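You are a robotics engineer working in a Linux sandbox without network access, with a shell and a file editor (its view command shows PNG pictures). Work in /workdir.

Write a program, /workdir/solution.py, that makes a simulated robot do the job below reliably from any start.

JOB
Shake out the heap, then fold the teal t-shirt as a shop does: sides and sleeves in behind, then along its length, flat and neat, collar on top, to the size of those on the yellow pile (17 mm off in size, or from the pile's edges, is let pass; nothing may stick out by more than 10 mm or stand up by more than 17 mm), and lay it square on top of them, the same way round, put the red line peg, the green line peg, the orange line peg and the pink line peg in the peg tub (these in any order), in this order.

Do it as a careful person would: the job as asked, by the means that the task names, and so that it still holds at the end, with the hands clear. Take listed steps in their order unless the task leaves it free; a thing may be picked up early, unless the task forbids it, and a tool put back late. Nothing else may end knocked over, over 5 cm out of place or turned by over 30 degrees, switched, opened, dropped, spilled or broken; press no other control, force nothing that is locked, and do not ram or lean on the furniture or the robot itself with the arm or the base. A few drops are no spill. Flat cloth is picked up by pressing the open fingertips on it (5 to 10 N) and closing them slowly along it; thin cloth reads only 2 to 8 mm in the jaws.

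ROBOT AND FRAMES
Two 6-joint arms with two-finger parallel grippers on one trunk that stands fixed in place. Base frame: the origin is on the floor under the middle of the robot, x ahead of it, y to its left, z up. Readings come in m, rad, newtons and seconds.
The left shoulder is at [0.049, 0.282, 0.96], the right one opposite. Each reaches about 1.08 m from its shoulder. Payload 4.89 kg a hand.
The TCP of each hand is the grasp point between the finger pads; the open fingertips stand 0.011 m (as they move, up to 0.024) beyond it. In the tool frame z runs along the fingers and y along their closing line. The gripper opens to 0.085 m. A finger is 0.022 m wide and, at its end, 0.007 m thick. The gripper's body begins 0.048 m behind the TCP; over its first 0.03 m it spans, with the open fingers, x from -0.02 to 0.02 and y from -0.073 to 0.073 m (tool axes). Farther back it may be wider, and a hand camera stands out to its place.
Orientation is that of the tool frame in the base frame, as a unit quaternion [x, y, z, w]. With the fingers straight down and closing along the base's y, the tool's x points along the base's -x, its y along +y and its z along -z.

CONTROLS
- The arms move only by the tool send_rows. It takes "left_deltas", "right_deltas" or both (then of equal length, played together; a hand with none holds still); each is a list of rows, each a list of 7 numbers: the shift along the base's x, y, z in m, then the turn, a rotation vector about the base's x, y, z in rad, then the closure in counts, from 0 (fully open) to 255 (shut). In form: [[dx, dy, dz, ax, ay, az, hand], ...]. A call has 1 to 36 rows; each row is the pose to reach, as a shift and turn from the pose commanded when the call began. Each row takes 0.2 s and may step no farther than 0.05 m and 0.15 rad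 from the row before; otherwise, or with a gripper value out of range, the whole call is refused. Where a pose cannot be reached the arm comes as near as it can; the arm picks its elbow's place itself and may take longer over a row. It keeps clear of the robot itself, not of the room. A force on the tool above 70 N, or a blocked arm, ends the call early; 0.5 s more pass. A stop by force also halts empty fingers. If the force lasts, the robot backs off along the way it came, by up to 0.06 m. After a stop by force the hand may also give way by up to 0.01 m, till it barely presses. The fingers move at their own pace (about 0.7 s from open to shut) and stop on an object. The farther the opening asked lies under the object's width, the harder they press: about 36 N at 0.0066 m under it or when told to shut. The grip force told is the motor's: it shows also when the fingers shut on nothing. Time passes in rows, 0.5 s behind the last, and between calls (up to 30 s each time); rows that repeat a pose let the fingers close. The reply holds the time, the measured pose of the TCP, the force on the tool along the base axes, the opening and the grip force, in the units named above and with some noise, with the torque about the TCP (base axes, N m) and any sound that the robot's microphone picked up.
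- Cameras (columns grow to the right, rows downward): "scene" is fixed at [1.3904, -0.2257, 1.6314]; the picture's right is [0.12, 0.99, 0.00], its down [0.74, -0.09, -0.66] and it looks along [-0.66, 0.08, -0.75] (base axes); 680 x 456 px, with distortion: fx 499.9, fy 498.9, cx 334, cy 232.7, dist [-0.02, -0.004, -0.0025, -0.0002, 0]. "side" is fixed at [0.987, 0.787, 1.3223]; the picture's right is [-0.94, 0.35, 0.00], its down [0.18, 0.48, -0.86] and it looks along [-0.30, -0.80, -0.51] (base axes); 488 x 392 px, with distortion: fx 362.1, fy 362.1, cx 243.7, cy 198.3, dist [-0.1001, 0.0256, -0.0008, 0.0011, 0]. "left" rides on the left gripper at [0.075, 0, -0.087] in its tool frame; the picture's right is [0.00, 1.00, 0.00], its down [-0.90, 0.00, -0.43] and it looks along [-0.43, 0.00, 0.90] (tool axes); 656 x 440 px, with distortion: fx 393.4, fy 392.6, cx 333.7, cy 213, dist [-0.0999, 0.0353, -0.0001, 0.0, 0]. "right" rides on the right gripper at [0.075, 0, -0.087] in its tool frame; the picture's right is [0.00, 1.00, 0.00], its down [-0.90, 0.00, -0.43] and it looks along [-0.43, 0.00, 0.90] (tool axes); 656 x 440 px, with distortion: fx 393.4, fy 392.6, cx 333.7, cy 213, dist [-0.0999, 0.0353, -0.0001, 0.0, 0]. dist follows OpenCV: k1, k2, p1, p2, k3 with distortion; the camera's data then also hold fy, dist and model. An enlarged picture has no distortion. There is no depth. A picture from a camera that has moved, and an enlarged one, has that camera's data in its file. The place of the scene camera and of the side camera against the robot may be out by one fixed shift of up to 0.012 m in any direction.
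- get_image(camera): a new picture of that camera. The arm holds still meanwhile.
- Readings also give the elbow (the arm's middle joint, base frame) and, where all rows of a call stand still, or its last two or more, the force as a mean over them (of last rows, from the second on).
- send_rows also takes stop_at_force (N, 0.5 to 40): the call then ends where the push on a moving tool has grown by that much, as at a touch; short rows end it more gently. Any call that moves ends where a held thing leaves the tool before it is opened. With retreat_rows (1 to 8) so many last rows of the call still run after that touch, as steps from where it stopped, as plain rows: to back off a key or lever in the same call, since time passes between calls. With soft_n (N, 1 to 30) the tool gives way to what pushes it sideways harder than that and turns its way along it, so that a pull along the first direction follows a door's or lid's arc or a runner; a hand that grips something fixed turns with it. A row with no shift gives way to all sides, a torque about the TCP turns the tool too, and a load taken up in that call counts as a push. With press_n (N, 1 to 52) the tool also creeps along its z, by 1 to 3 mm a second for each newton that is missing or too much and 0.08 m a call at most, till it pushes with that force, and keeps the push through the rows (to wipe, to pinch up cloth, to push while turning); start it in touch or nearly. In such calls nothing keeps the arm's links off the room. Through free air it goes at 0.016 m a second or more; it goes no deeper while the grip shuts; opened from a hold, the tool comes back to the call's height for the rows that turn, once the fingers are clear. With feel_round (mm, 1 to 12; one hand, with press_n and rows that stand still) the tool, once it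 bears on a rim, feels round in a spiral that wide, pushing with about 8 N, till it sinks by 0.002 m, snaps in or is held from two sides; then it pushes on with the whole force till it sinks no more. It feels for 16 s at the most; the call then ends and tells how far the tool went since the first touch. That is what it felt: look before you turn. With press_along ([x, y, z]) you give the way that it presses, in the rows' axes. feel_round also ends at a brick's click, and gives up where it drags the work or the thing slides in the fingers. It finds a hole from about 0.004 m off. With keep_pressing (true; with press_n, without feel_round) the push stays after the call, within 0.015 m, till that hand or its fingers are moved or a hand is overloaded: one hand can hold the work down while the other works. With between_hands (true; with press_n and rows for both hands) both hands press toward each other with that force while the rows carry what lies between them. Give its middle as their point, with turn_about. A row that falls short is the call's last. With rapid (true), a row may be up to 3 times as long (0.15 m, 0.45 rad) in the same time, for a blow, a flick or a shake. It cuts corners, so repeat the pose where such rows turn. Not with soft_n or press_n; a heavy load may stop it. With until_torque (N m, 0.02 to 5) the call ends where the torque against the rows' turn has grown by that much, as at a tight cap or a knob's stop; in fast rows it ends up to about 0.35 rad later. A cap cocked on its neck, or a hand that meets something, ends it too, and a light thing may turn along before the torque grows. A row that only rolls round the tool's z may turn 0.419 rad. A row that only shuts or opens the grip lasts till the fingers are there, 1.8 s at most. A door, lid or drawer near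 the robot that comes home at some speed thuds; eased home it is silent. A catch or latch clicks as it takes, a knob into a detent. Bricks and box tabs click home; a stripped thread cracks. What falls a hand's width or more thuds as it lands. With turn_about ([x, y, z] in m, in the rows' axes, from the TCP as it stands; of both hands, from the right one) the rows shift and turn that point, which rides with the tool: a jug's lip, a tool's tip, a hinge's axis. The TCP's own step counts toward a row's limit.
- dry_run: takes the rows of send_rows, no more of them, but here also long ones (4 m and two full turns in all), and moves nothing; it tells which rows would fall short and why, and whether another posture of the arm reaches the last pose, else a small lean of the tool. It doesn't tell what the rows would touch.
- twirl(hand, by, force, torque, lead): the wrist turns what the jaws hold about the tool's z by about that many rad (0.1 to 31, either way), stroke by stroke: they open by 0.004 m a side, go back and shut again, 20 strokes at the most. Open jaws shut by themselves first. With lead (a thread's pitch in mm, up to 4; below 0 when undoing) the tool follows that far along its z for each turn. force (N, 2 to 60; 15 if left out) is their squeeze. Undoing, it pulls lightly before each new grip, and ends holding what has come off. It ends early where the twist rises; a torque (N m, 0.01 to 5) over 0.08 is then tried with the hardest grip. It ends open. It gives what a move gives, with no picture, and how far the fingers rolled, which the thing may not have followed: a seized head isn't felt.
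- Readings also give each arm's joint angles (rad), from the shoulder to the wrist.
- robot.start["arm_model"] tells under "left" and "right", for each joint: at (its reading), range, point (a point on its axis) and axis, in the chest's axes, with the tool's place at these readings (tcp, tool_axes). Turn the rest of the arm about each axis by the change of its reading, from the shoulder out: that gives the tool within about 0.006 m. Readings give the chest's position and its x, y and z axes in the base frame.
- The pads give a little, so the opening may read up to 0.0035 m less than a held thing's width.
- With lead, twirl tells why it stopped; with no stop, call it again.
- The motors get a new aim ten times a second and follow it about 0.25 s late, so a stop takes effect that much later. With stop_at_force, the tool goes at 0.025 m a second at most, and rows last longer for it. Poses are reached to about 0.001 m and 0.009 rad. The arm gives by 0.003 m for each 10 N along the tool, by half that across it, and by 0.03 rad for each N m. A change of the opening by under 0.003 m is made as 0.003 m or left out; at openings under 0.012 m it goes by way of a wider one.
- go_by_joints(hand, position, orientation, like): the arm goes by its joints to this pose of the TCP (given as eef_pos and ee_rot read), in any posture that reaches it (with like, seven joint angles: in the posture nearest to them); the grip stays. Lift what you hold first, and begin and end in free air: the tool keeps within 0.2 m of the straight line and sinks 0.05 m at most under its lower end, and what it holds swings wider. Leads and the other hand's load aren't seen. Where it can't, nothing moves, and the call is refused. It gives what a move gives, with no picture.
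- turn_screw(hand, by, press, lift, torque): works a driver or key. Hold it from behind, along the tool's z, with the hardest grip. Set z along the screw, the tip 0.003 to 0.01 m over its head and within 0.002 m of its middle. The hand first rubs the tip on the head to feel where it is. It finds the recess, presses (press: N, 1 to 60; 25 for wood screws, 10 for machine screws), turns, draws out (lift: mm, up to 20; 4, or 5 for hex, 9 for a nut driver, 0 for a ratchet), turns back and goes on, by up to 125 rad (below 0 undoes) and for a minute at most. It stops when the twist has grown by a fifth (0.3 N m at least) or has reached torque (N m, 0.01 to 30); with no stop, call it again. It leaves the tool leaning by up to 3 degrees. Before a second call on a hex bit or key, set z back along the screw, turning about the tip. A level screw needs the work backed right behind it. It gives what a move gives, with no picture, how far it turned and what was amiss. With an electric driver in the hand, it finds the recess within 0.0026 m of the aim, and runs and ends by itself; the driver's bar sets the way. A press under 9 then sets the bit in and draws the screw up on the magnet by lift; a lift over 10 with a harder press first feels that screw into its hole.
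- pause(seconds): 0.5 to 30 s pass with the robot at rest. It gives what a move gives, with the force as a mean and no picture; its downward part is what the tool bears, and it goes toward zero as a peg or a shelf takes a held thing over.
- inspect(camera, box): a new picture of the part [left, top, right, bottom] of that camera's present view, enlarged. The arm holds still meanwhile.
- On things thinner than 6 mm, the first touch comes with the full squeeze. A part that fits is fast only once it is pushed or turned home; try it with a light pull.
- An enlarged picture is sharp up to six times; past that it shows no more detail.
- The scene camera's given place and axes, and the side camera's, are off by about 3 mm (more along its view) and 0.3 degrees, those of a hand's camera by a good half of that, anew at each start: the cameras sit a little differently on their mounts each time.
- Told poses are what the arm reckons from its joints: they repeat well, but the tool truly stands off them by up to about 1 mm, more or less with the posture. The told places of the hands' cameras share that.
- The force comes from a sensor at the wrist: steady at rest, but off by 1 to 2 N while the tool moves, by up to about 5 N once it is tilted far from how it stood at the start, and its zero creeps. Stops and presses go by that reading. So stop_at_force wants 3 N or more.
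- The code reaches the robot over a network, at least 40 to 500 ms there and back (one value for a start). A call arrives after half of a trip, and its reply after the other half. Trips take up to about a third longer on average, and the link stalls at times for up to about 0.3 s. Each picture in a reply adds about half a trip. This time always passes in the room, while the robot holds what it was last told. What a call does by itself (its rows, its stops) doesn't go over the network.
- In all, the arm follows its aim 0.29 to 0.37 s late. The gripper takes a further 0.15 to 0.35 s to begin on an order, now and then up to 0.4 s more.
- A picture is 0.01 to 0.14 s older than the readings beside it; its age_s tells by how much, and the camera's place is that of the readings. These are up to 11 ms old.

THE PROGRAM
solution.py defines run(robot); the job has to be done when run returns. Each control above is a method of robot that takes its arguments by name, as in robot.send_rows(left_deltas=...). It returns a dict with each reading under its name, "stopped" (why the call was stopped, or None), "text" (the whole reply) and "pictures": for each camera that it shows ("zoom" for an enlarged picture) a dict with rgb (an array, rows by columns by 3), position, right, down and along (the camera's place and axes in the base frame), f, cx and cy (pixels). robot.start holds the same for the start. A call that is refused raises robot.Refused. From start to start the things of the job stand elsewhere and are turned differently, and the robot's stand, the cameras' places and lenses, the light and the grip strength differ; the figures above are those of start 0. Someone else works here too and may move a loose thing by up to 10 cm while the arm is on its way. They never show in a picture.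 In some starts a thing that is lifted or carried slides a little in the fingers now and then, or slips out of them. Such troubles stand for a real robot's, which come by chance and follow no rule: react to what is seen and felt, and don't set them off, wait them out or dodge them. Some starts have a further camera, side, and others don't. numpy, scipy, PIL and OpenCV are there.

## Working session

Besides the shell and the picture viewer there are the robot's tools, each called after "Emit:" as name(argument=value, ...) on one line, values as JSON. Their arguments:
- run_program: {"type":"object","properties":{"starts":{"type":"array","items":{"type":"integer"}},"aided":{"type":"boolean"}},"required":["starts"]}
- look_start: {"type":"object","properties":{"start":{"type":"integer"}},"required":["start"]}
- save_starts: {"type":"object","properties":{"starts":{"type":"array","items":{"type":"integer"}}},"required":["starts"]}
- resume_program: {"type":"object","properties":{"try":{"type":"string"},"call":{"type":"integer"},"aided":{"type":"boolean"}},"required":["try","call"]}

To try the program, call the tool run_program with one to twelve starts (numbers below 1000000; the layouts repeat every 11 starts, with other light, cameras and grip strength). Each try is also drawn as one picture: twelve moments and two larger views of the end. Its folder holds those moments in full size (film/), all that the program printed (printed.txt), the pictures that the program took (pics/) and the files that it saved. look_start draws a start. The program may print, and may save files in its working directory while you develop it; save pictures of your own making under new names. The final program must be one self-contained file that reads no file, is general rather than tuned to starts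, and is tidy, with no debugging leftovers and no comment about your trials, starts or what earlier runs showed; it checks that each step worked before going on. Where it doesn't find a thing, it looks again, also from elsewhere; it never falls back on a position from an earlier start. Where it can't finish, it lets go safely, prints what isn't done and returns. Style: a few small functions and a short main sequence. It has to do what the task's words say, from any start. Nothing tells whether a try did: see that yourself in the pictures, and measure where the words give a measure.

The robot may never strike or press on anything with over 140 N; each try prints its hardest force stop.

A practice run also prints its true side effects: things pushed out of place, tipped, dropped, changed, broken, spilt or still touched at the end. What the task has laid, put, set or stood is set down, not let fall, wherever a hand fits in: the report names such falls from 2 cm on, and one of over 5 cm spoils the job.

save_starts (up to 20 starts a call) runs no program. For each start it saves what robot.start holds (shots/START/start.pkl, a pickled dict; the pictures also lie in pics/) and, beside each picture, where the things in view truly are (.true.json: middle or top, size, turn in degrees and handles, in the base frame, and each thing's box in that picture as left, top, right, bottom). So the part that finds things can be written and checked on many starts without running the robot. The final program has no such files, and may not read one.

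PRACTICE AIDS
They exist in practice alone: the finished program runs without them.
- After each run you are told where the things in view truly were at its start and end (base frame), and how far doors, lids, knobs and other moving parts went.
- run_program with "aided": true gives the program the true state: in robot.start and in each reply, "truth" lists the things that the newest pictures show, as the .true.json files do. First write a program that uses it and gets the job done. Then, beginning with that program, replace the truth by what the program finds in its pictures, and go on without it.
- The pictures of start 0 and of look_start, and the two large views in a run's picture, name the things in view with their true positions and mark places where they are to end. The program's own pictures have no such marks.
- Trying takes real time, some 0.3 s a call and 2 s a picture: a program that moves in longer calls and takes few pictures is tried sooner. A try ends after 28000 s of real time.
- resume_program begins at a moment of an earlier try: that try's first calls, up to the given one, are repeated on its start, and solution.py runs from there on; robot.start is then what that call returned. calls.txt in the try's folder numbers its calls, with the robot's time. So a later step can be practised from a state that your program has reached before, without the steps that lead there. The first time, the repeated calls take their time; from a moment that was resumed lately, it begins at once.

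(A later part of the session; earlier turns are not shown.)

View /workdir/v/a.png

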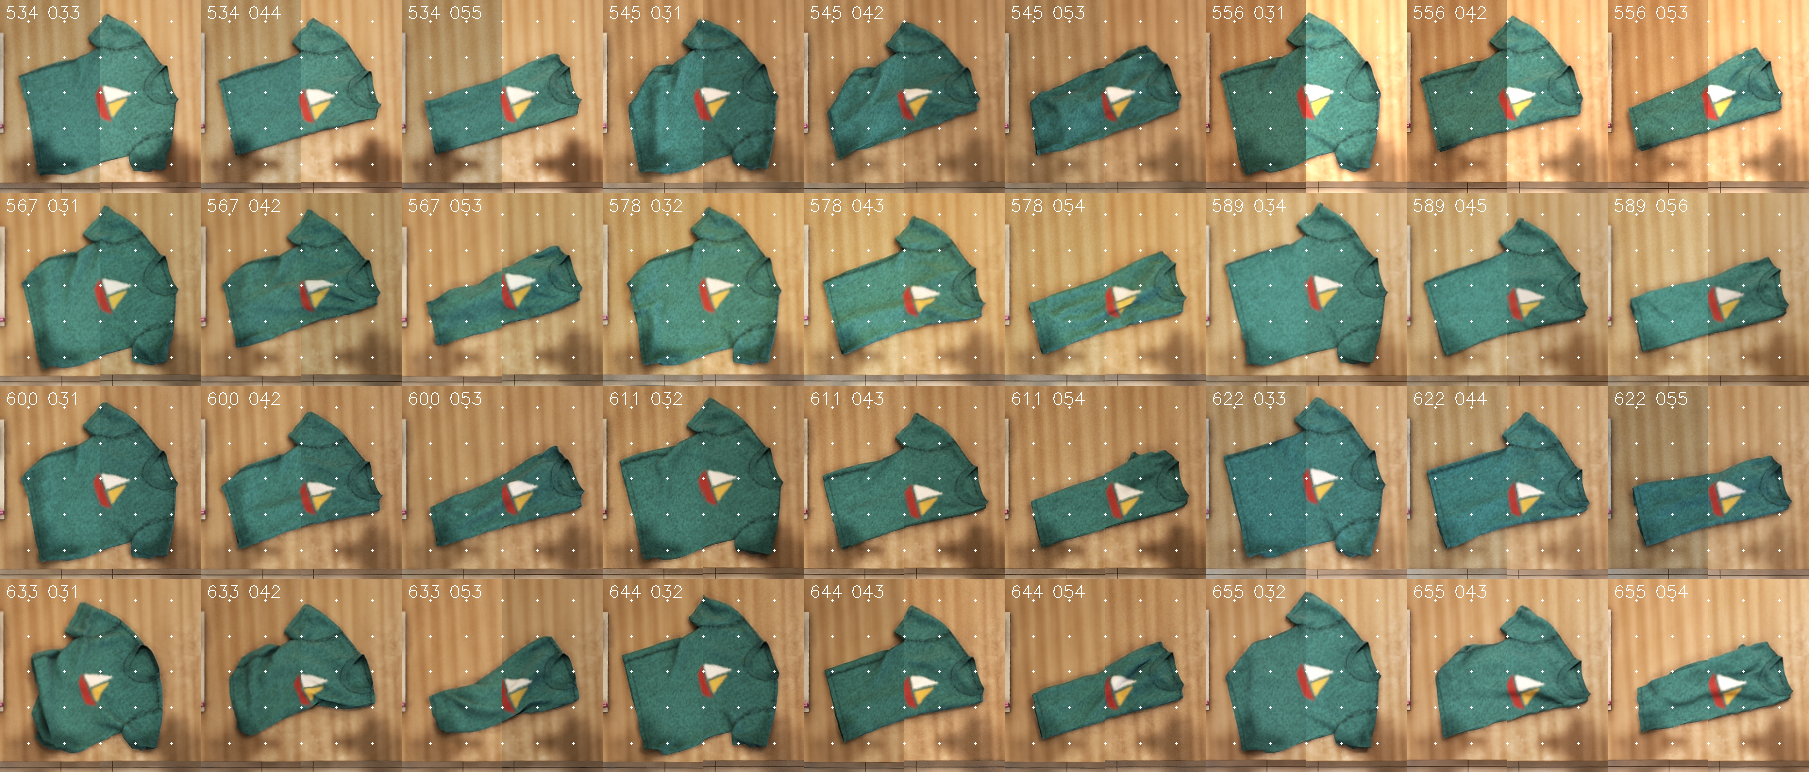

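```bash
cd /workdir; ls; cat solution.py; wc -l dev/*.py
```

```text
dev
log.txt
pics
runs
shots
solution.py
start0
v
import sys,os
sys.path.insert(0,'/workdir/dev')
from ops4 import *
def run(robot):
    try: go(robot)
    except Exception as e:
        import traceback; log(traceback.format_exc()); print('FAIL',repr(e)[:60])
def go(robot):
    v=(startno()//11-48)%12
    b=Bot(robot); yc=0.0; pile=(np.array([0.706,-0.416]),8,0.782)
    f=[(.085,.065),(.08,.07),(.085,.055),(.078,.06),(.085,.065),(.08,.07),(.085,.055),(.078,.06),(.075,.075),(.09,.05),(.08,.06),(.08,.06)][v]
    diagonal(b,yc); sidehold(b,yc,1,dip=0.1*(v%2)); flat(b)
    if v<4: tuck(b,yc,-1,f,0.9)
    else: relay(b,yc,f)
    partflat(b,f)
    tuck(b,yc,1,f,0.6 if v==11 else 0.8)
    yhold(b,pile,*([0.055,0.018] if v==10 else []))
  115 dev/b2.py
  138 dev/b3.py
   15 dev/ends.py
   23 dev/fake.py
   35 dev/geo.py
   20 dev/kin.py
   83 dev/lib.py
   16 dev/mont.py
  147 dev/ops.py
   87 dev/ops2.py
  138 dev/ops3.py
  131 dev/ops4.py
   36 dev/see.py
   19 dev/tops.py
 1003 total
```

```bash
cd /workdir; cat dev/b3.py
```

```text
"""pose = [x,y,z (closed fingertips), yaw, roll, tilt (deg), opening]; spot = [x,y,z (lowest finger corner), yaw, wished lean x, y (deg), opening]"""
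import time, itertools, numpy as np, cv2
from scipy.spatial.transform import Rotation as Rot
from lib import log,startno
SIDE={'left':1,'right':-1}
T=0.74; TIP=0.024; UP=np.array([0,0,1.])
DOWN=Rot.from_quat([0,1,0,0])
LEANS=np.array([(r,t) for r in range(-66,67,11) for t in range(-66,67,11)],float)
def az(d): return np.degrees(np.arctan2(d[1],d[0]))
def wrap(a,m=360): return (a+m/2)%m-m/2
def unit(d): d=np.array(d,float); return d/np.linalg.norm(d,axis=-1,keepdims=True)
def dirv(a): return np.array([np.cos(np.radians(a)),np.sin(np.radians(a))])
def spot(xy,z,yaw=0,lean=(0,0),w=0.0): return np.array([*xy[:2],z,yaw,*lean,w],float)
def rotation(q): return Rot.from_euler('ZXY',q[...,3:6]*[1,1,-1],degrees=True)*DOWN
def tcp(q): return q[...,:3]-TIP*rotation(q).as_matrix()[...,2]
def sink(q):
    """how far the lowest finger corner lies under the pose's point"""
    M=rotation(q).as_matrix()[...,2,:]; w=q[...,6]
    return 0.013*(w/0.085)**2.7*M[...,2]+abs(M[...,1])*(w/2+0.004)+abs(M[...,0])*0.011
def heading(h,xy): return az([xy[0]-0.06,xy[1]-0.42*SIDE[h]])+8*SIDE[h]
def arm(h,q):
    """for poses q: balls (x,y,z,r) along the arm, and its strain: over 0 where the pose is out of reach"""
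    q=np.atleast_2d(q); s=SIDE[h]; x,y,z=rotation(q).as_matrix().transpose(2,0,1); p=q[:,:3]-TIP*z; B=np.array([0.06,0.42*s,0.96])
    dot=lambda a,b:(a*b).sum(-1,keepdims=True)
    W=p-0.2417*z; w=W-B; a=np.arctan2(w[:,1],w[:,0])+s*np.arcsin(0.128/np.maximum(0.13,np.hypot(w[:,0],w[:,1])))
    e=np.c_[np.cos(a),np.sin(a),0*a]; n=np.cross(UP,e); u=unit(np.cross(z,n))
    J=W-0.0997*u; F=J-dot(J-B,n)*n; d=np.sqrt(dot(F-B,F-B))
    el=np.arcsin((F-B)[:,2:]/d)+np.arccos(np.minimum(1,(0.425**2+d*d-0.392**2)/(0.85*d)))
    E=B+0.425*(np.cos(el)*e+np.sin(el)*UP)
    parts=[(B-s*0.138*n,E-s*0.138*n,0.06,4),(E,F,0.052,8),(F,J,0.052,3),(J,W+0.02*u,0.052,3),(W-0.03*z,p-0.1*z,0.048,5),(p-0.07*z+0.045*y,p-0.07*z-0.045*y,0.024,4),(p-0.09*z,p-0.095*z+0.075*x,0.027,3)]
    balls=np.concatenate([np.dstack([np.linspace(a,b,k,axis=1),np.full((len(q),k),r)]) for a,b,r,k in parts],1)
    strain=np.max([d[:,0]-0.803,dot(x,u)[:,0]-np.cos(np.radians(14)),T+0.008-(balls[:,-12:,2]-balls[:,-12:,3]).min(1)],0)
    return balls,strain
def gaps(A,B):
    """least distance between each arm of A and each of B"""
    from scipy.spatial.distance import cdist
    a,b=A.reshape(-1,4),B.reshape(-1,4)
    return (cdist(a[:,:3],b[:,:3])-a[:,3:]-b[:,3]).reshape(*A.shape[:2],*B.shape[:2]).min((1,3))
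def options(h,s):
    q=np.tile(s,(len(LEANS),1)); q[:,4:6]=LEANS
    if s[6]>0 and s[2]<T+0.075: q=q[q[:,4]==0]
    q[:,2]+=sink(q); balls,strain=arm(h,q); t=np.radians(np.hypot(*s[4:6]))
    wish=np.r_[np.sin(t)*dirv(az(s[4:6])),-np.cos(t)]
    cost=np.degrees(np.arccos(np.clip(rotation(q).as_matrix()[...,2]@wish,-1,1)))**1.5+(strain>0)*(1e3+1e5*strain)
    keep=np.argsort(cost)[:24]
    return q[keep],cost[keep],balls[keep]
def plan(ways,now,free=True):
    """poses for a path of spots: each hand leans as near its wish as reach and the other arm allow"""
    tracks=[]
    for h in SIDE:
        if h not in ways[0]:
            tracks.append([(0,[(now[h][None],np.zeros(1),arm(h,now[h])[0])]*len(ways))]); continue
        S=np.array([w[h] for w in ways]); off=S[:,3]-[heading(h,s) for s in S]
        turns=[k for k in range(-540,541,180) if abs(off+k).max()<166] if S[0,6]>0 and free else []
        turns=turns or [180*round((now[h][3]-S[0,3])/180)]
        tracks.append([(abs(off+k).mean()*2+abs(S[0,3]+k-now[h][3]),[options(h,s+np.eye(7)[3]*k) for s in S]) for k in turns])
    found=[]
    for (cl,L),(cr,R) in itertools.product(*tracks):
        total=np.array([[cl+cr]]); back=[]; before=[now[h][None] for h in SIDE]
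        for i,(l,r) in enumerate(zip(L,R)):
            a,b=[((p[:,None,4:6]-o[0][:,4:6])**2).sum(2)*(0.15 if i or o[0][0,6]==0 else 0) for p,o in zip(before,(l,r))]
            step=(total[:,:,None,None]+a[:,None,:,None]+b[None,:,None,:]).reshape(total.size,len(l[0]),len(r[0]))
            back.append((step.argmin(0),total.shape)); before=l[0],r[0]
            total=step.min(0)+l[1][:,None]+r[1]+4e4*np.maximum(0,0.035-gaps(l[2],r[2]))
        k=np.unravel_index(total.argmin(),total.shape); poses=[]
        for l,r,(came,shape) in zip(L[::-1],R[::-1],back[::-1]):
            poses.insert(0,{h:o[0][j] for h,o,j in zip(SIDE,(l,r),k) if h in ways[0]}); k=np.unravel_index(came[k],shape)
        found.append((total.min(),poses))
    cost,poses=min(found,key=lambda f:f[0])
    log('PLAN',round(cost),{h:' '.join('%d/%d/%d'%tuple(p[h][3:6]) for p in poses) for h in ways[0]})
    bad=max(arm(h,p[h])[1][0] for p in poses for h in p)
    if bad>0: log('UNREACH',round(bad,3))
    return poses,cost
class Bot:
    def __init__(s,robot):
        s.r=robot; s.last=robot.start; s.w={h:(robot.start[h+'_width'] if robot.start[h+'_width']>0.015 else 0) for h in SIDE}; s.truth=robot.start.get('truth')
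    def q(s,h):
        R=Rot.from_quat(s.last[h+'_ee_rot']); p=s.last[h+'_eef_pos']+TIP*R.as_matrix()[:,2]
        yaw,roll,tilt=(R*DOWN.inv()).as_euler('ZXY',degrees=True); mid=heading(h,p)
        return spot(p,p[2],mid+wrap(yaw-mid),(roll,-tilt),s.w[h])
    def now(s): return {h:s.q(h) for h in SIDE}
    def send(s,**k):
        t=time.time(); t0=s.last['t']; L=s.last=s.r.send_rows(**k)
        f=lambda h:f"{np.round(s.q(h)[:3],3)} {np.round(s.q(h)[3:6])} w={L[h+'_width']:.4f} F={L[h+'_contact_force']}"
        log(f"[t={L['t']:.1f} dt={L['t']-t0:.1f} real={time.time()-t:.1f}] L {f('left')} R {f('right')} stop={str(L['stopped'])[:60]}")
        return L
    def rows(s,h,qs):
        q0=s.q(h); qs=np.array(qs)
        return np.c_[tcp(qs)-tcp(q0),(rotation(qs)*rotation(q0).inv()).as_rotvec(),np.round(255*(1-np.minimum(qs[:,6],0.085)/0.085))].tolist()
    def move(s,*ways,step=0.046,turn=8.0,**k):
        """ways: {hand:pose}; a hand left out keeps its pose; 'n' least rows, 'step'"""
        hands=[h for h in SIDE if any(h in w for w in ways)]; cur={h:s.q(h) for h in hands}; out={h:[] for h in hands}
        for w in ways:
            nx={h:w.get(h,cur[h]) for h in hands}; n=w.get('n',1)
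            while True:
                seg={h:np.linspace(cur[h],nx[h],n+1) for h in hands}
                if all(np.linalg.norm(np.diff(tcp(q),axis=0),axis=1).max()<w.get('step',step) and (rotation(q[1:])*rotation(q[:-1]).inv()).magnitude().max()<np.radians(turn) for q in seg.values()): break
                n+=1
            for h in hands: out[h]+=list(seg[h][1:])
            cur=nx
        N=len(out[hands[0]]); per=int(np.ceil(N/np.ceil(N/36)))
        g=[gaps(*[arm(h,out[h][i] if h in out else s.q(h))[0] for h in SIDE])[0,0] for i in range(N)]
        bad=max(arm(h,np.array(out[h]))[1].max() for h in hands)
        if bad>0.008: log('UNREACH move',round(bad,3))
        if min(g)<0.01: log('CLOSE',np.round(min(g),3),int(np.argmin(g)),N)
        if min(g)<-0.015: raise RuntimeError('arms would meet')
        for i in range(0,N,per):
            a={h+'_deltas':s.rows(h,out[h][i:i+per]) for h in hands}
            for h in hands: s.w[h]=out[h][i:i+per][-1][6]
            L=s.send(**a,**k)
            if L['stopped']: raise RuntimeError('stopped')
        e=max(np.linalg.norm(s.q(h)[:3]-cur[h][:3]) for h in hands)
        if e>0.006: log('SHORT',round(e,3))
        if e>0.03: raise RuntimeError('short')
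        return True
    def carry(s,*ways,**k): return s.move(*plan(ways,s.now(),False)[0],**k)
    def by(s,hands,d=(0,0,0),w=None):
        o={}
        for h in hands:
            q=s.q(h); q[:3]+=d[h] if isinstance(d,dict) else d
            if w is not None: q[6]=w
            o[h]=q
        return o
    def pic(s,cam):
        L=s.r.get_image(camera=cam); s.truth=L.get('truth'); log('pic',cam,{k:v for k,v in (s.shirt() or {}).items() if k not in('name','box')}); return L['pictures'][cam]
    def shirt(s):
        for t in s.truth or []:
            if t['name'].startswith('teal'): return t
    def close(s,hands,force=7):
        a={}
        for h in hands:
            q=s.q(h); x=dirv(q[3]); g=255*(1-q[6]/0.085)
            a[h+'_deltas']=[[*map(float,x*0.0013*(i>0)*(-1)**i),0,0,0,0,int(g+(255-g)*i/4)] for i in range(5)]; s.w[h]=0
        log('PINCH',1); s.send(**a,press_n=force,press_along=[0,0,-1])
        if min(s.last[h+'_width'] for h in hands)<0.0005: raise RuntimeError('missed')
    def shake(s,hands,d,n=3):
        d=np.array(d); rows=[[*map(float,d*k),0,0,0,255] for k in [1,-1]*n+[0,0]]
        s.send(**{h+'_deltas':rows for h in hands},rapid=True)
```

```bash
cd /workdir; cat dev/ops4.py; cat dev/see.py
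```

```text
from b3 import *
import see
def lift(q,dz,w=None):
    q=q.copy(); q[2]+=dz
    if w is not None: q[6]=w
    return q
def pinch(b,ways):
    """ways[0] is the pinch; returns the planned rest"""
    Q=ways[0]; apart={h:lift(q,0.085)+np.array([0,SIDE[h]*0.06*(len(Q)>1),0,0,0,0,0]) for h,q in Q.items()}
    P=plan([apart,{h:lift(q,0.04) for h,q in Q.items()}]+ways,b.now())[0]
    b.move(*P[:2],{h:lift(q,0.01) for h,q in P[2].items()},P[2]); b.close(list(Q)); return P[3:]
def release(b,hands,w=0.026,d=(0,0,0.004)):
    b.move({**b.by(hands,d,w),'n':2})
    back=b.by(hands,{h:-0.03*rotation(b.q(h)).as_matrix()[:,2]+[d[0],d[1],0.012] for h in hands})
    b.move({h:q if arm(h,q)[1][0]<0.004 else lift(b.q(h),0.04) for h,q in back.items()})
def home(b,yc):
    up={h:spot(q,max(q[2],0.83),q[3],w=q[6]) for h,q in b.now().items()}
    out={h:spot([min(q[0],0.8),yc+SIDE[h]*max(0.16,SIDE[h]*(q[1]-yc))],max(q[2],0.9),q[3],w=0.085) for h,q in up.items()}
    b.move(*plan([up,out],b.now(),False)[0],{h:spot([0.63,yc+0.125*s],1.196,w=0.085) for h,s in SIDE.items()})
    b.C=see.outline(see.teal(see.fuse(b.pic('left'),b.pic('right')))); return b.shirt()
def K2(S): return np.array(S['own_corners'])[:,:2],np.array(S['centre'])[:2]
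def pair(x,y,z,w,yaw,ang=0,lean=(0,0)):
    return {h:spot(np.array([x,y])+s*dirv(90+ang)*w/2,z,yaw+ang,lean) for h,s in SIDE.items()}
def diagonal(b,yc):
    K,c=K2(b.shirt()); d=unit(c-K[3]); p=K[3]+d*0.005
    q=plan([{'right':spot(p,T+0.002,az(d)-90,w=0.042)}],b.now())[0][0]['right']
    b.move({'right':lift(q,0.15),'left':spot([0.5,0.5],1.03,w=0.085)},{'right':lift(q,0.012)},{'right':q})
    b.close(['right'])
    at=lambda x,y,z:{'right':spot([x,y],z)}
    P=plan([at(*(p-[0.05,0]),0.97),at(0.78,-0.15,1.2),at(0.78,yc+0.1,1.2),at(0.78,yc+0.1,1.18),at(0.78,yc+0.05,1.08),at(0.78,yc-0.25,0.83)],b.now())[0]; P[3]['n']=3; b.move(*P)
    b.pic('scene'); K,c=K2(b.shirt())
    pinch(b,[{'left':spot(K[1]+0.008*unit(c-K[1]),T+0.002,az(c-K[1])+90,w=0.04)}])
    b.move(pair(0.73,yc,0.98,0.3,0),pair(0.68,yc,1.1,0.37,0))
    for w in (0.39,0.41,0.43,0.45,0.47,0.49):
        b.move(pair(0.68,yc,1.1,w,0)); L=b.last
        if L['right_contact_force'][1]-L['left_contact_force'][1]>3.5: break
    b.carry(*[pair(x,yc,z,w,0) for x,z in((0.56,1.06),(0.58,0.93),(0.7,0.83),(0.88,0.78),(0.90,0.75))])
    release(b,SIDE); return home(b,yc)
def sidehold(b,yc,up,ang=0,direct=None,dip=0):
    K,c=K2(b.shirt()); t=unit(K[1]-K[2]); d=np.array([-t[1],t[0]]); d*=np.sign(d@(c-K[1]))
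    P={'right':K[2]+0.012*d+0.01*t,'left':K[1]+0.012*d-0.012*t}; W=np.linalg.norm(P['right']-P['left'])+0.006; mid=(P['right']+P['left'])/2+d*0.05
    ways=[{h:spot(p,T+0.002,az(d)+90,w=0.036) for h,p in P.items()},{h:spot(p+d*0.02,T+0.1,az(d)+90) for h,p in P.items()},pair(*mid,1.0,W,90,az(d)*0.6)]
    y=yc-0.01
    if up:
        ways+=[pair(0.85,y,1.22,W,90),pair(1.04,y,1.23,W,90,ang,(30,0))]+[pair(x,y,z,W,90,ang,(l,0)) for x,z,l in((1.04,1.18-dip,30),(0.98,1.1-dip,30),(0.75,0.87-dip/4,30),(0.625,0.785,40),(0.595,0.752,40))]
    else:
        ways+=[pair(0.68,y,1.22,W,90),pair(0.56,y,1.24,W,90,ang)]+[pair(x,y,z,W,90,ang) for x,z in((0.56,1.18),(0.62,1.1),(0.85,0.87),(0.98,0.785),(1.01,0.755))]
    b.move(*pinch(b,ways))
    if direct:
        b.pic('scene'); n=-dirv(ang-17.5); E=ways[-1]
        b.carry(*[{h:spot(E[h][:2]+n*r*(1-np.cos(np.pi*u))/2,T+0.012+0.3*r*np.sin(np.pi*u),E[h][3],-n*45) for h,r in zip(('right','left'),direct)} for u in np.arange(1,7)/6],step=0.04)
        release(b,SIDE,0.022,[*(n*0.008),0.003])
    else: release(b,SIDE,d=(-0.003 if up else 0.003,0,0.006))
    return home(b,yc)
class Frame:
    """o: middle of the collar's tips, a: toward the hem, l: across, away from the robot"""
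    def __init__(s,C,o,a):
        s.a=a; s.l=np.array([a[1],-a[0]])*np.sign(a[1]); s.o=o; s.P=(C-o)@np.array([s.l,s.a]).T
    def at(s,lat,al): return s.o+s.l*lat+s.a*al
    def ends(s,lat): v=s.P[abs(s.P[:,0]-lat)<0.004,1]; return v.min(),v.max()
    def sides(s,al): v=s.P[abs(s.P[:,1]-al)<0.004,0]; return v.min(),v.max()
def flat(b):
    e,o,R=see.fit(b.C); log('FIT',round(e,4),o,R[:,1]); b.F=Frame(b.C,o,R[:,1]); return b.F
def halfflat(b,s):
    """side s is still out"""
    m=see.SHIRT[see.SHIRT[:,0]*s>-0.07]; e,o,R=see.fit(b.C,m); log('FIT',round(e,4),o,R[:,1]); b.F=Frame(b.C,o,R[:,1]); return b.F
def strip(b):
    (c,_,t)=cv2.minAreaRect(b.C.astype(np.float32)); a=max((dirv(t+k) for k in range(0,360,90)),key=lambda d:d@b.F.a)
    F=Frame(b.C,np.array(c),a); lo=F.P[:,1].min(); F=Frame(b.C,F.at(np.mean(F.sides(lo+0.12)),lo),a)
    log('STRIP',np.round([F.sides(u) for u in(0.05,0.12,0.22,0.32,0.38)],3).tolist(),round(F.P[:,1].max(),3)); b.F=F; return F
def foldline(F,s,f):
    return {'right':F.at(s*f[0],F.ends(s*f[0])[0]+0.02),'left':F.at(s*f[1],F.ends(s*f[1])[1]-0.018)}
def tuck(b,yc,s,f,k=0.8):
    F=Frame(b.C,b.F.o,b.F.a); P=foldline(F,s,f); n=-s*F.l; yaw=az(P['left']-P['right'])
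    at=lambda u,z,l,w=0:{h:spot(p+n*u,T+z,yaw,n*l,w) for h,p in P.items()}
    b.move(*pinch(b,[at(0,0.002,0,0.036)]+[at(u*k,z*k,l) for u,z,l in((0.02,0.04,0),(0.085,0.11,0),(0.16,0.162,0),(0.15,0.145,10),(0.1,0.128,20),(0.05,0.098,30),(0.018,0.05,40))]+[at(0.004,0.006,40)]),step=0.04)
    release(b,SIDE,0.024,[*(-n*0.004),0.003]); return home(b,yc)
def relay(b,yc,f,to=15):
    F=b.F; P=foldline(F,-1,f); W=np.linalg.norm(P['left']-P['right']); ang=az(P['left']-P['right'])-90; c=(P['left']+P['right'])/2; n=dirv(to); E=np.array([0.67,yc-0.02])
    ways=[{h:spot(p,T+0.002,ang+90,w=0.036) for h,p in P.items()},pair(*(c+0.04*F.l),T+0.1,W,90,ang),pair(*(c+0.2*F.l),T+0.3,W,90,ang)]
    ways+=[pair(*(E+n*u),T+z,W,90,to,n*l) for u,z,l in((0.33,0.36,25),(0.345,0.33,25),(0.33,0.26,25),(0.27,0.2,25),(0.13,0.105,30),(0.035,0.04,40),(0,0.006,40))]
    b.move(*pinch(b,ways)); release(b,SIDE,0.024,[*(-n*0.004),0.003]); return home(b,yc)
def partflat(b,f):
    m=see.SHIRT.copy(); m[:,0]=np.maximum(m[:,0],-f[0]-0.008-(f[1]-f[0])*(m[:,1]-0.05)/0.35)
    e,o,R=see.fit(b.C,m); log('FIT',round(e,4),o,R[:,1]); b.F=Frame(b.C,o,R[:,1])
def flip(b,yc,f=0.09):
    F=b.F; P=foldline(F,-1,f); W=np.linalg.norm(P['left']-P['right']); ang=az(P['left']-P['right'])-90; c=(P['left']+P['right'])/2; y=yc+0.02
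    ways=[{h:spot(p,T+0.002,ang+90,w=0.036) for h,p in P.items()},pair(*(c+0.04*F.l),T+0.1,W,90,ang),pair(*(c+0.08*F.l),T+0.37,W,90,ang),pair(0.57,y,T+0.37,W,90,-12)]
    ways+=[pair(x,y,T+z,W,90,-12) for x,z in((0.57,0.32),(0.63,0.25),(0.80,0.10),(0.89,0.04),(0.91,0.008))]
    b.move(*pinch(b,ways)); release(b,SIDE,0.024,[0.004,0,0.003]); return home(b,yc)
def over(b,yc,s,cl,ts=0.19,th=0.138):
    F=b.F; n=-s*F.l; L=F.ends(s*0.11)[1]-0.014; e=F.sides(L-0.01)[s>0]; yaw=az(F.a)+90*cl
    P={'right':(F.at(s*0.205,0.125),ts),'left':(F.at(e-s*0.014,L),th)}
    ways=[{h:spot(p+n*r*(1-np.cos(np.pi*u))/2,T+0.002+0.012*u+0.3*r*np.sin(np.pi*u),yaw,-n*45*u,0.034*(u==0)) for h,(p,r) in P.items()} for u in np.arange(7)/6]
    b.move(*pinch(b,ways),step=0.04); release(b,SIDE,0.022,[*(n*0.008),0.003]); return home(b,yc)
def edges(F,al,inset=0.014):
    lo,hi=F.sides(al); near,far=F.at(lo+inset,al),F.at(hi-inset,al)
    return (near+far)/2,np.linalg.norm(far-near)
def line(F,ccw): return az(F.l*ccw)-90
def arc(b,yc,al,crease,cl):
    F=strip(b); c,W=edges(F,al if al>0 else F.P[:,1].max()+al); r=crease-(c-F.o)@F.a; ang=line(F,-1 if al>0 else 1)
    ways=[pair(*(c+F.a*r*(1-np.cos(np.pi*u))*0.95),T+0.004+0.02*u+0.75*abs(r)*np.sin(np.pi*u),W,90*cl,ang) for u in np.arange(7)/6]
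    for s in ways[0].values(): s[6]=0.04
    b.move(*pinch(b,ways),step=0.04); release(b,SIDE,0.024,[*(F.a*np.sign(r)*0.005),0.004]); return home(b,yc)
def transfer(b,c,W,ang,cl,peel,hang,goal,lay,w=0.042):
    """pinch at c, lift along peel, turn to the goal and lay along (way from its middle, height, lean)"""
    G,ga,gz=goal; top=T+hang+0.03; high=max(top,gz+hang+0.025); e=c+peel; g=G+dirv(ga)*lay[0][0]
    ways=[pair(*c,T+0.004,W,90*cl,ang),pair(*(c+peel*0.15),T+0.05,W,90*cl,ang),pair(*(c+peel*0.6),T+hang*0.6,W,90*cl,ang),pair(*e,top,W,90*cl,ang)]
    for s in ways[0].values(): s[6]=w
    m=np.array([0.72,max(G[1]+0.25,-0.1) if gz>T else G[1]])
    ways+=[pair(*(e+(m-e)*u),high,W,90*cl,ang+(ga-ang)*u) for u in(0.25,0.5,0.75,1)]+[pair(*(m+(g-m)*u),high,W,90*cl,ga) for u in(0.5,1)]
    ways+=[pair(*(G+dirv(ga)*s),gz+z,W,90*cl,ga,dirv(ga)*l) for s,z,l in lay]
    P=pinch(b,ways); b.move(*P[:7]); b.pic('scene'); b.move(*P[7:9],{**P[8],'n':2}); b.pic('scene'); b.move(*P[9:],step=0.03)
    release(b,SIDE,0.026,[*(dirv(ga)*0.004*np.sign(lay[-1][0])),0.004])
    b.move(b.by(SIDE,[-0.02,0,0.05])); final(b,G,ga)
def final(b,G,ga):
    b.carry({'left':spot(G+[-0.1,0.3],0.95,b.q('left')[3],w=0.085),'right':spot(G-[0.1,0.1],0.95,b.q('right')[3],w=0.085)},{'left':spot(G+[-0.1,0.45],1.0,b.q('left')[3],w=0.085),'right':spot(G-[0.1,0],1.1,0,w=0.085)})
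    b.pic('right'); b.pic('scene')
    b.move({'right':spot(G-[0.15,0.2],1.1,w=0.085)},{'left':spot(G+dirv(ga+90)*0.27,0.86,ga-90,(0,60),0.085)}); b.pic('left')
YLAY=[(0.115,0.215,20),(0.10,0.195,25),(0.0,0.125,35),(-0.075,0.05,45),(-0.10,0.015,45)]
def yhold(b,goal,w=0.042,inset=0.014):
    F=strip(b); c,W=edges(F,0.228,inset); transfer(b,c,W,line(F,1),1,-F.a*0.15,0.225,goal,YLAY,w)
def yedge(b,goal):
    F=Frame(b.C,b.F.o,b.F.a); al=F.ends(0)[0]+0.018; c,W=edges(F,al+0.01); c=c-0.01*F.a
    transfer(b,c,W,line(F,-1),1,F.a*0.15,0.215,goal,YLAY)
def slay(b,goal,up):
    F=strip(b); c,W=edges(F,0.045)
    transfer(b,c,W,line(F,1 if up else -1),0,F.a*0.25,0.38,goal,[(0.06,0.36,0),(0.04,0.335,0),(-0.105,0.19,0),(-0.105,0.17,0),(-0.02,0.125,0),(0.045,0.06,0),(0.065,0.02,0)])
def uhold(b,goal):
    F=Frame(b.C,b.F.o,b.F.a); c,W=edges(F,0.05)
    transfer(b,c,W,line(F,-1),0,F.a*0.12,0.18,goal,[(-0.115,0.17,0),(-0.10,0.15,0),(-0.02,0.11,0),(0.045,0.055,0),(0.065,0.02,0)])
import numpy as np, cv2
from scipy.spatial import cKDTree
from geo import project
RES=0.002; X1=1.3; Y1=0.8; SHAPE=(400,800)
def to_xy(px): px=np.asarray(px,float); return np.stack([X1-px[...,1]*RES,Y1-px[...,0]*RES],-1)
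def to_px(xy): xy=np.asarray(xy,float); return np.stack([(Y1-xy[...,1])/RES,(X1-xy[...,0])/RES],-1)
def flat_view(p,z):
    r,c=np.mgrid[:SHAPE[0],:SHAPE[1]]; P=np.dstack([to_xy(np.dstack([c,r])),np.full(SHAPE,z)])
    uv=project(p,P).astype(np.float32); d=P-p['position']
    uv[d@p['along']<0.6*np.linalg.norm(d,axis=2)]=-9
    return cv2.remap(np.ascontiguousarray(p['rgb']),uv[...,0],uv[...,1],cv2.INTER_LINEAR)
def fuse(pl,pr,z=0.746):
    a,b=flat_view(pl,z),flat_view(pr,z); k=int(to_px([0,(pl['position'][1]+pr['position'][1])/2])[0])
    a[:,k:]=b[:,k:]; return a
def teal(im):
    r,g,b=cv2.GaussianBlur(im.astype(np.float32),(0,0),0.8).transpose(2,0,1); s=r+g+b+30
    return ((g-r)/s>0.02)&((g-b)/s>-0.03)&((b-r)/s>-0.02)
def outline(m):
    m=cv2.morphologyEx(m.astype(np.uint8),cv2.MORPH_OPEN,np.ones((3,3),np.uint8))
    c=max(cv2.findContours(m,cv2.RETR_EXTERNAL,cv2.CHAIN_APPROX_NONE)[0],key=cv2.contourArea)
    return to_xy(c[:,0])
HALF=np.array([(0,0.006),(0.05,0),(0.15,0.052),(0.24,0.105),(0.19,0.18),(0.15,0.17),(0.148,0.415),(0,0.415)])
def dense(P,step=0.003): return np.vstack([np.linspace(a,b,int(np.linalg.norm(b-a)/step)+1,endpoint=False) for a,b in zip(P[:-1],P[1:])])
SHIRT=dense(np.vstack([HALF,(HALF*[-1,1])[-2::-1]]))
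def fit(C,model=SHIRT):
    """turn and shift that lay the model on the outline C"""
    tree=cKDTree(C); best=None
    for t in np.radians(np.arange(0,360,30)):
        R=np.array([[np.cos(t),-np.sin(t)],[np.sin(t),np.cos(t)]]); o=C.mean(0)-R@model.mean(0)
        for s in np.geomspace(0.05,0.006,40):
            d,i=tree.query(model@R.T+o); w=1/(1+(d/s)**2); w/=w.sum(); a,b=w@model,w@C[i]
            H=((model-a)*w[:,None]).T@(C[i]-b); t=np.arctan2(H[0,1]-H[1,0],H[0,0]+H[1,1])
            R=np.array([[np.cos(t),-np.sin(t)],[np.sin(t),np.cos(t)]]); o=b-R@a
        e=np.minimum(d,0.03).mean()
        if best is None or e<best[0]: best=e,o,R
    return best
```

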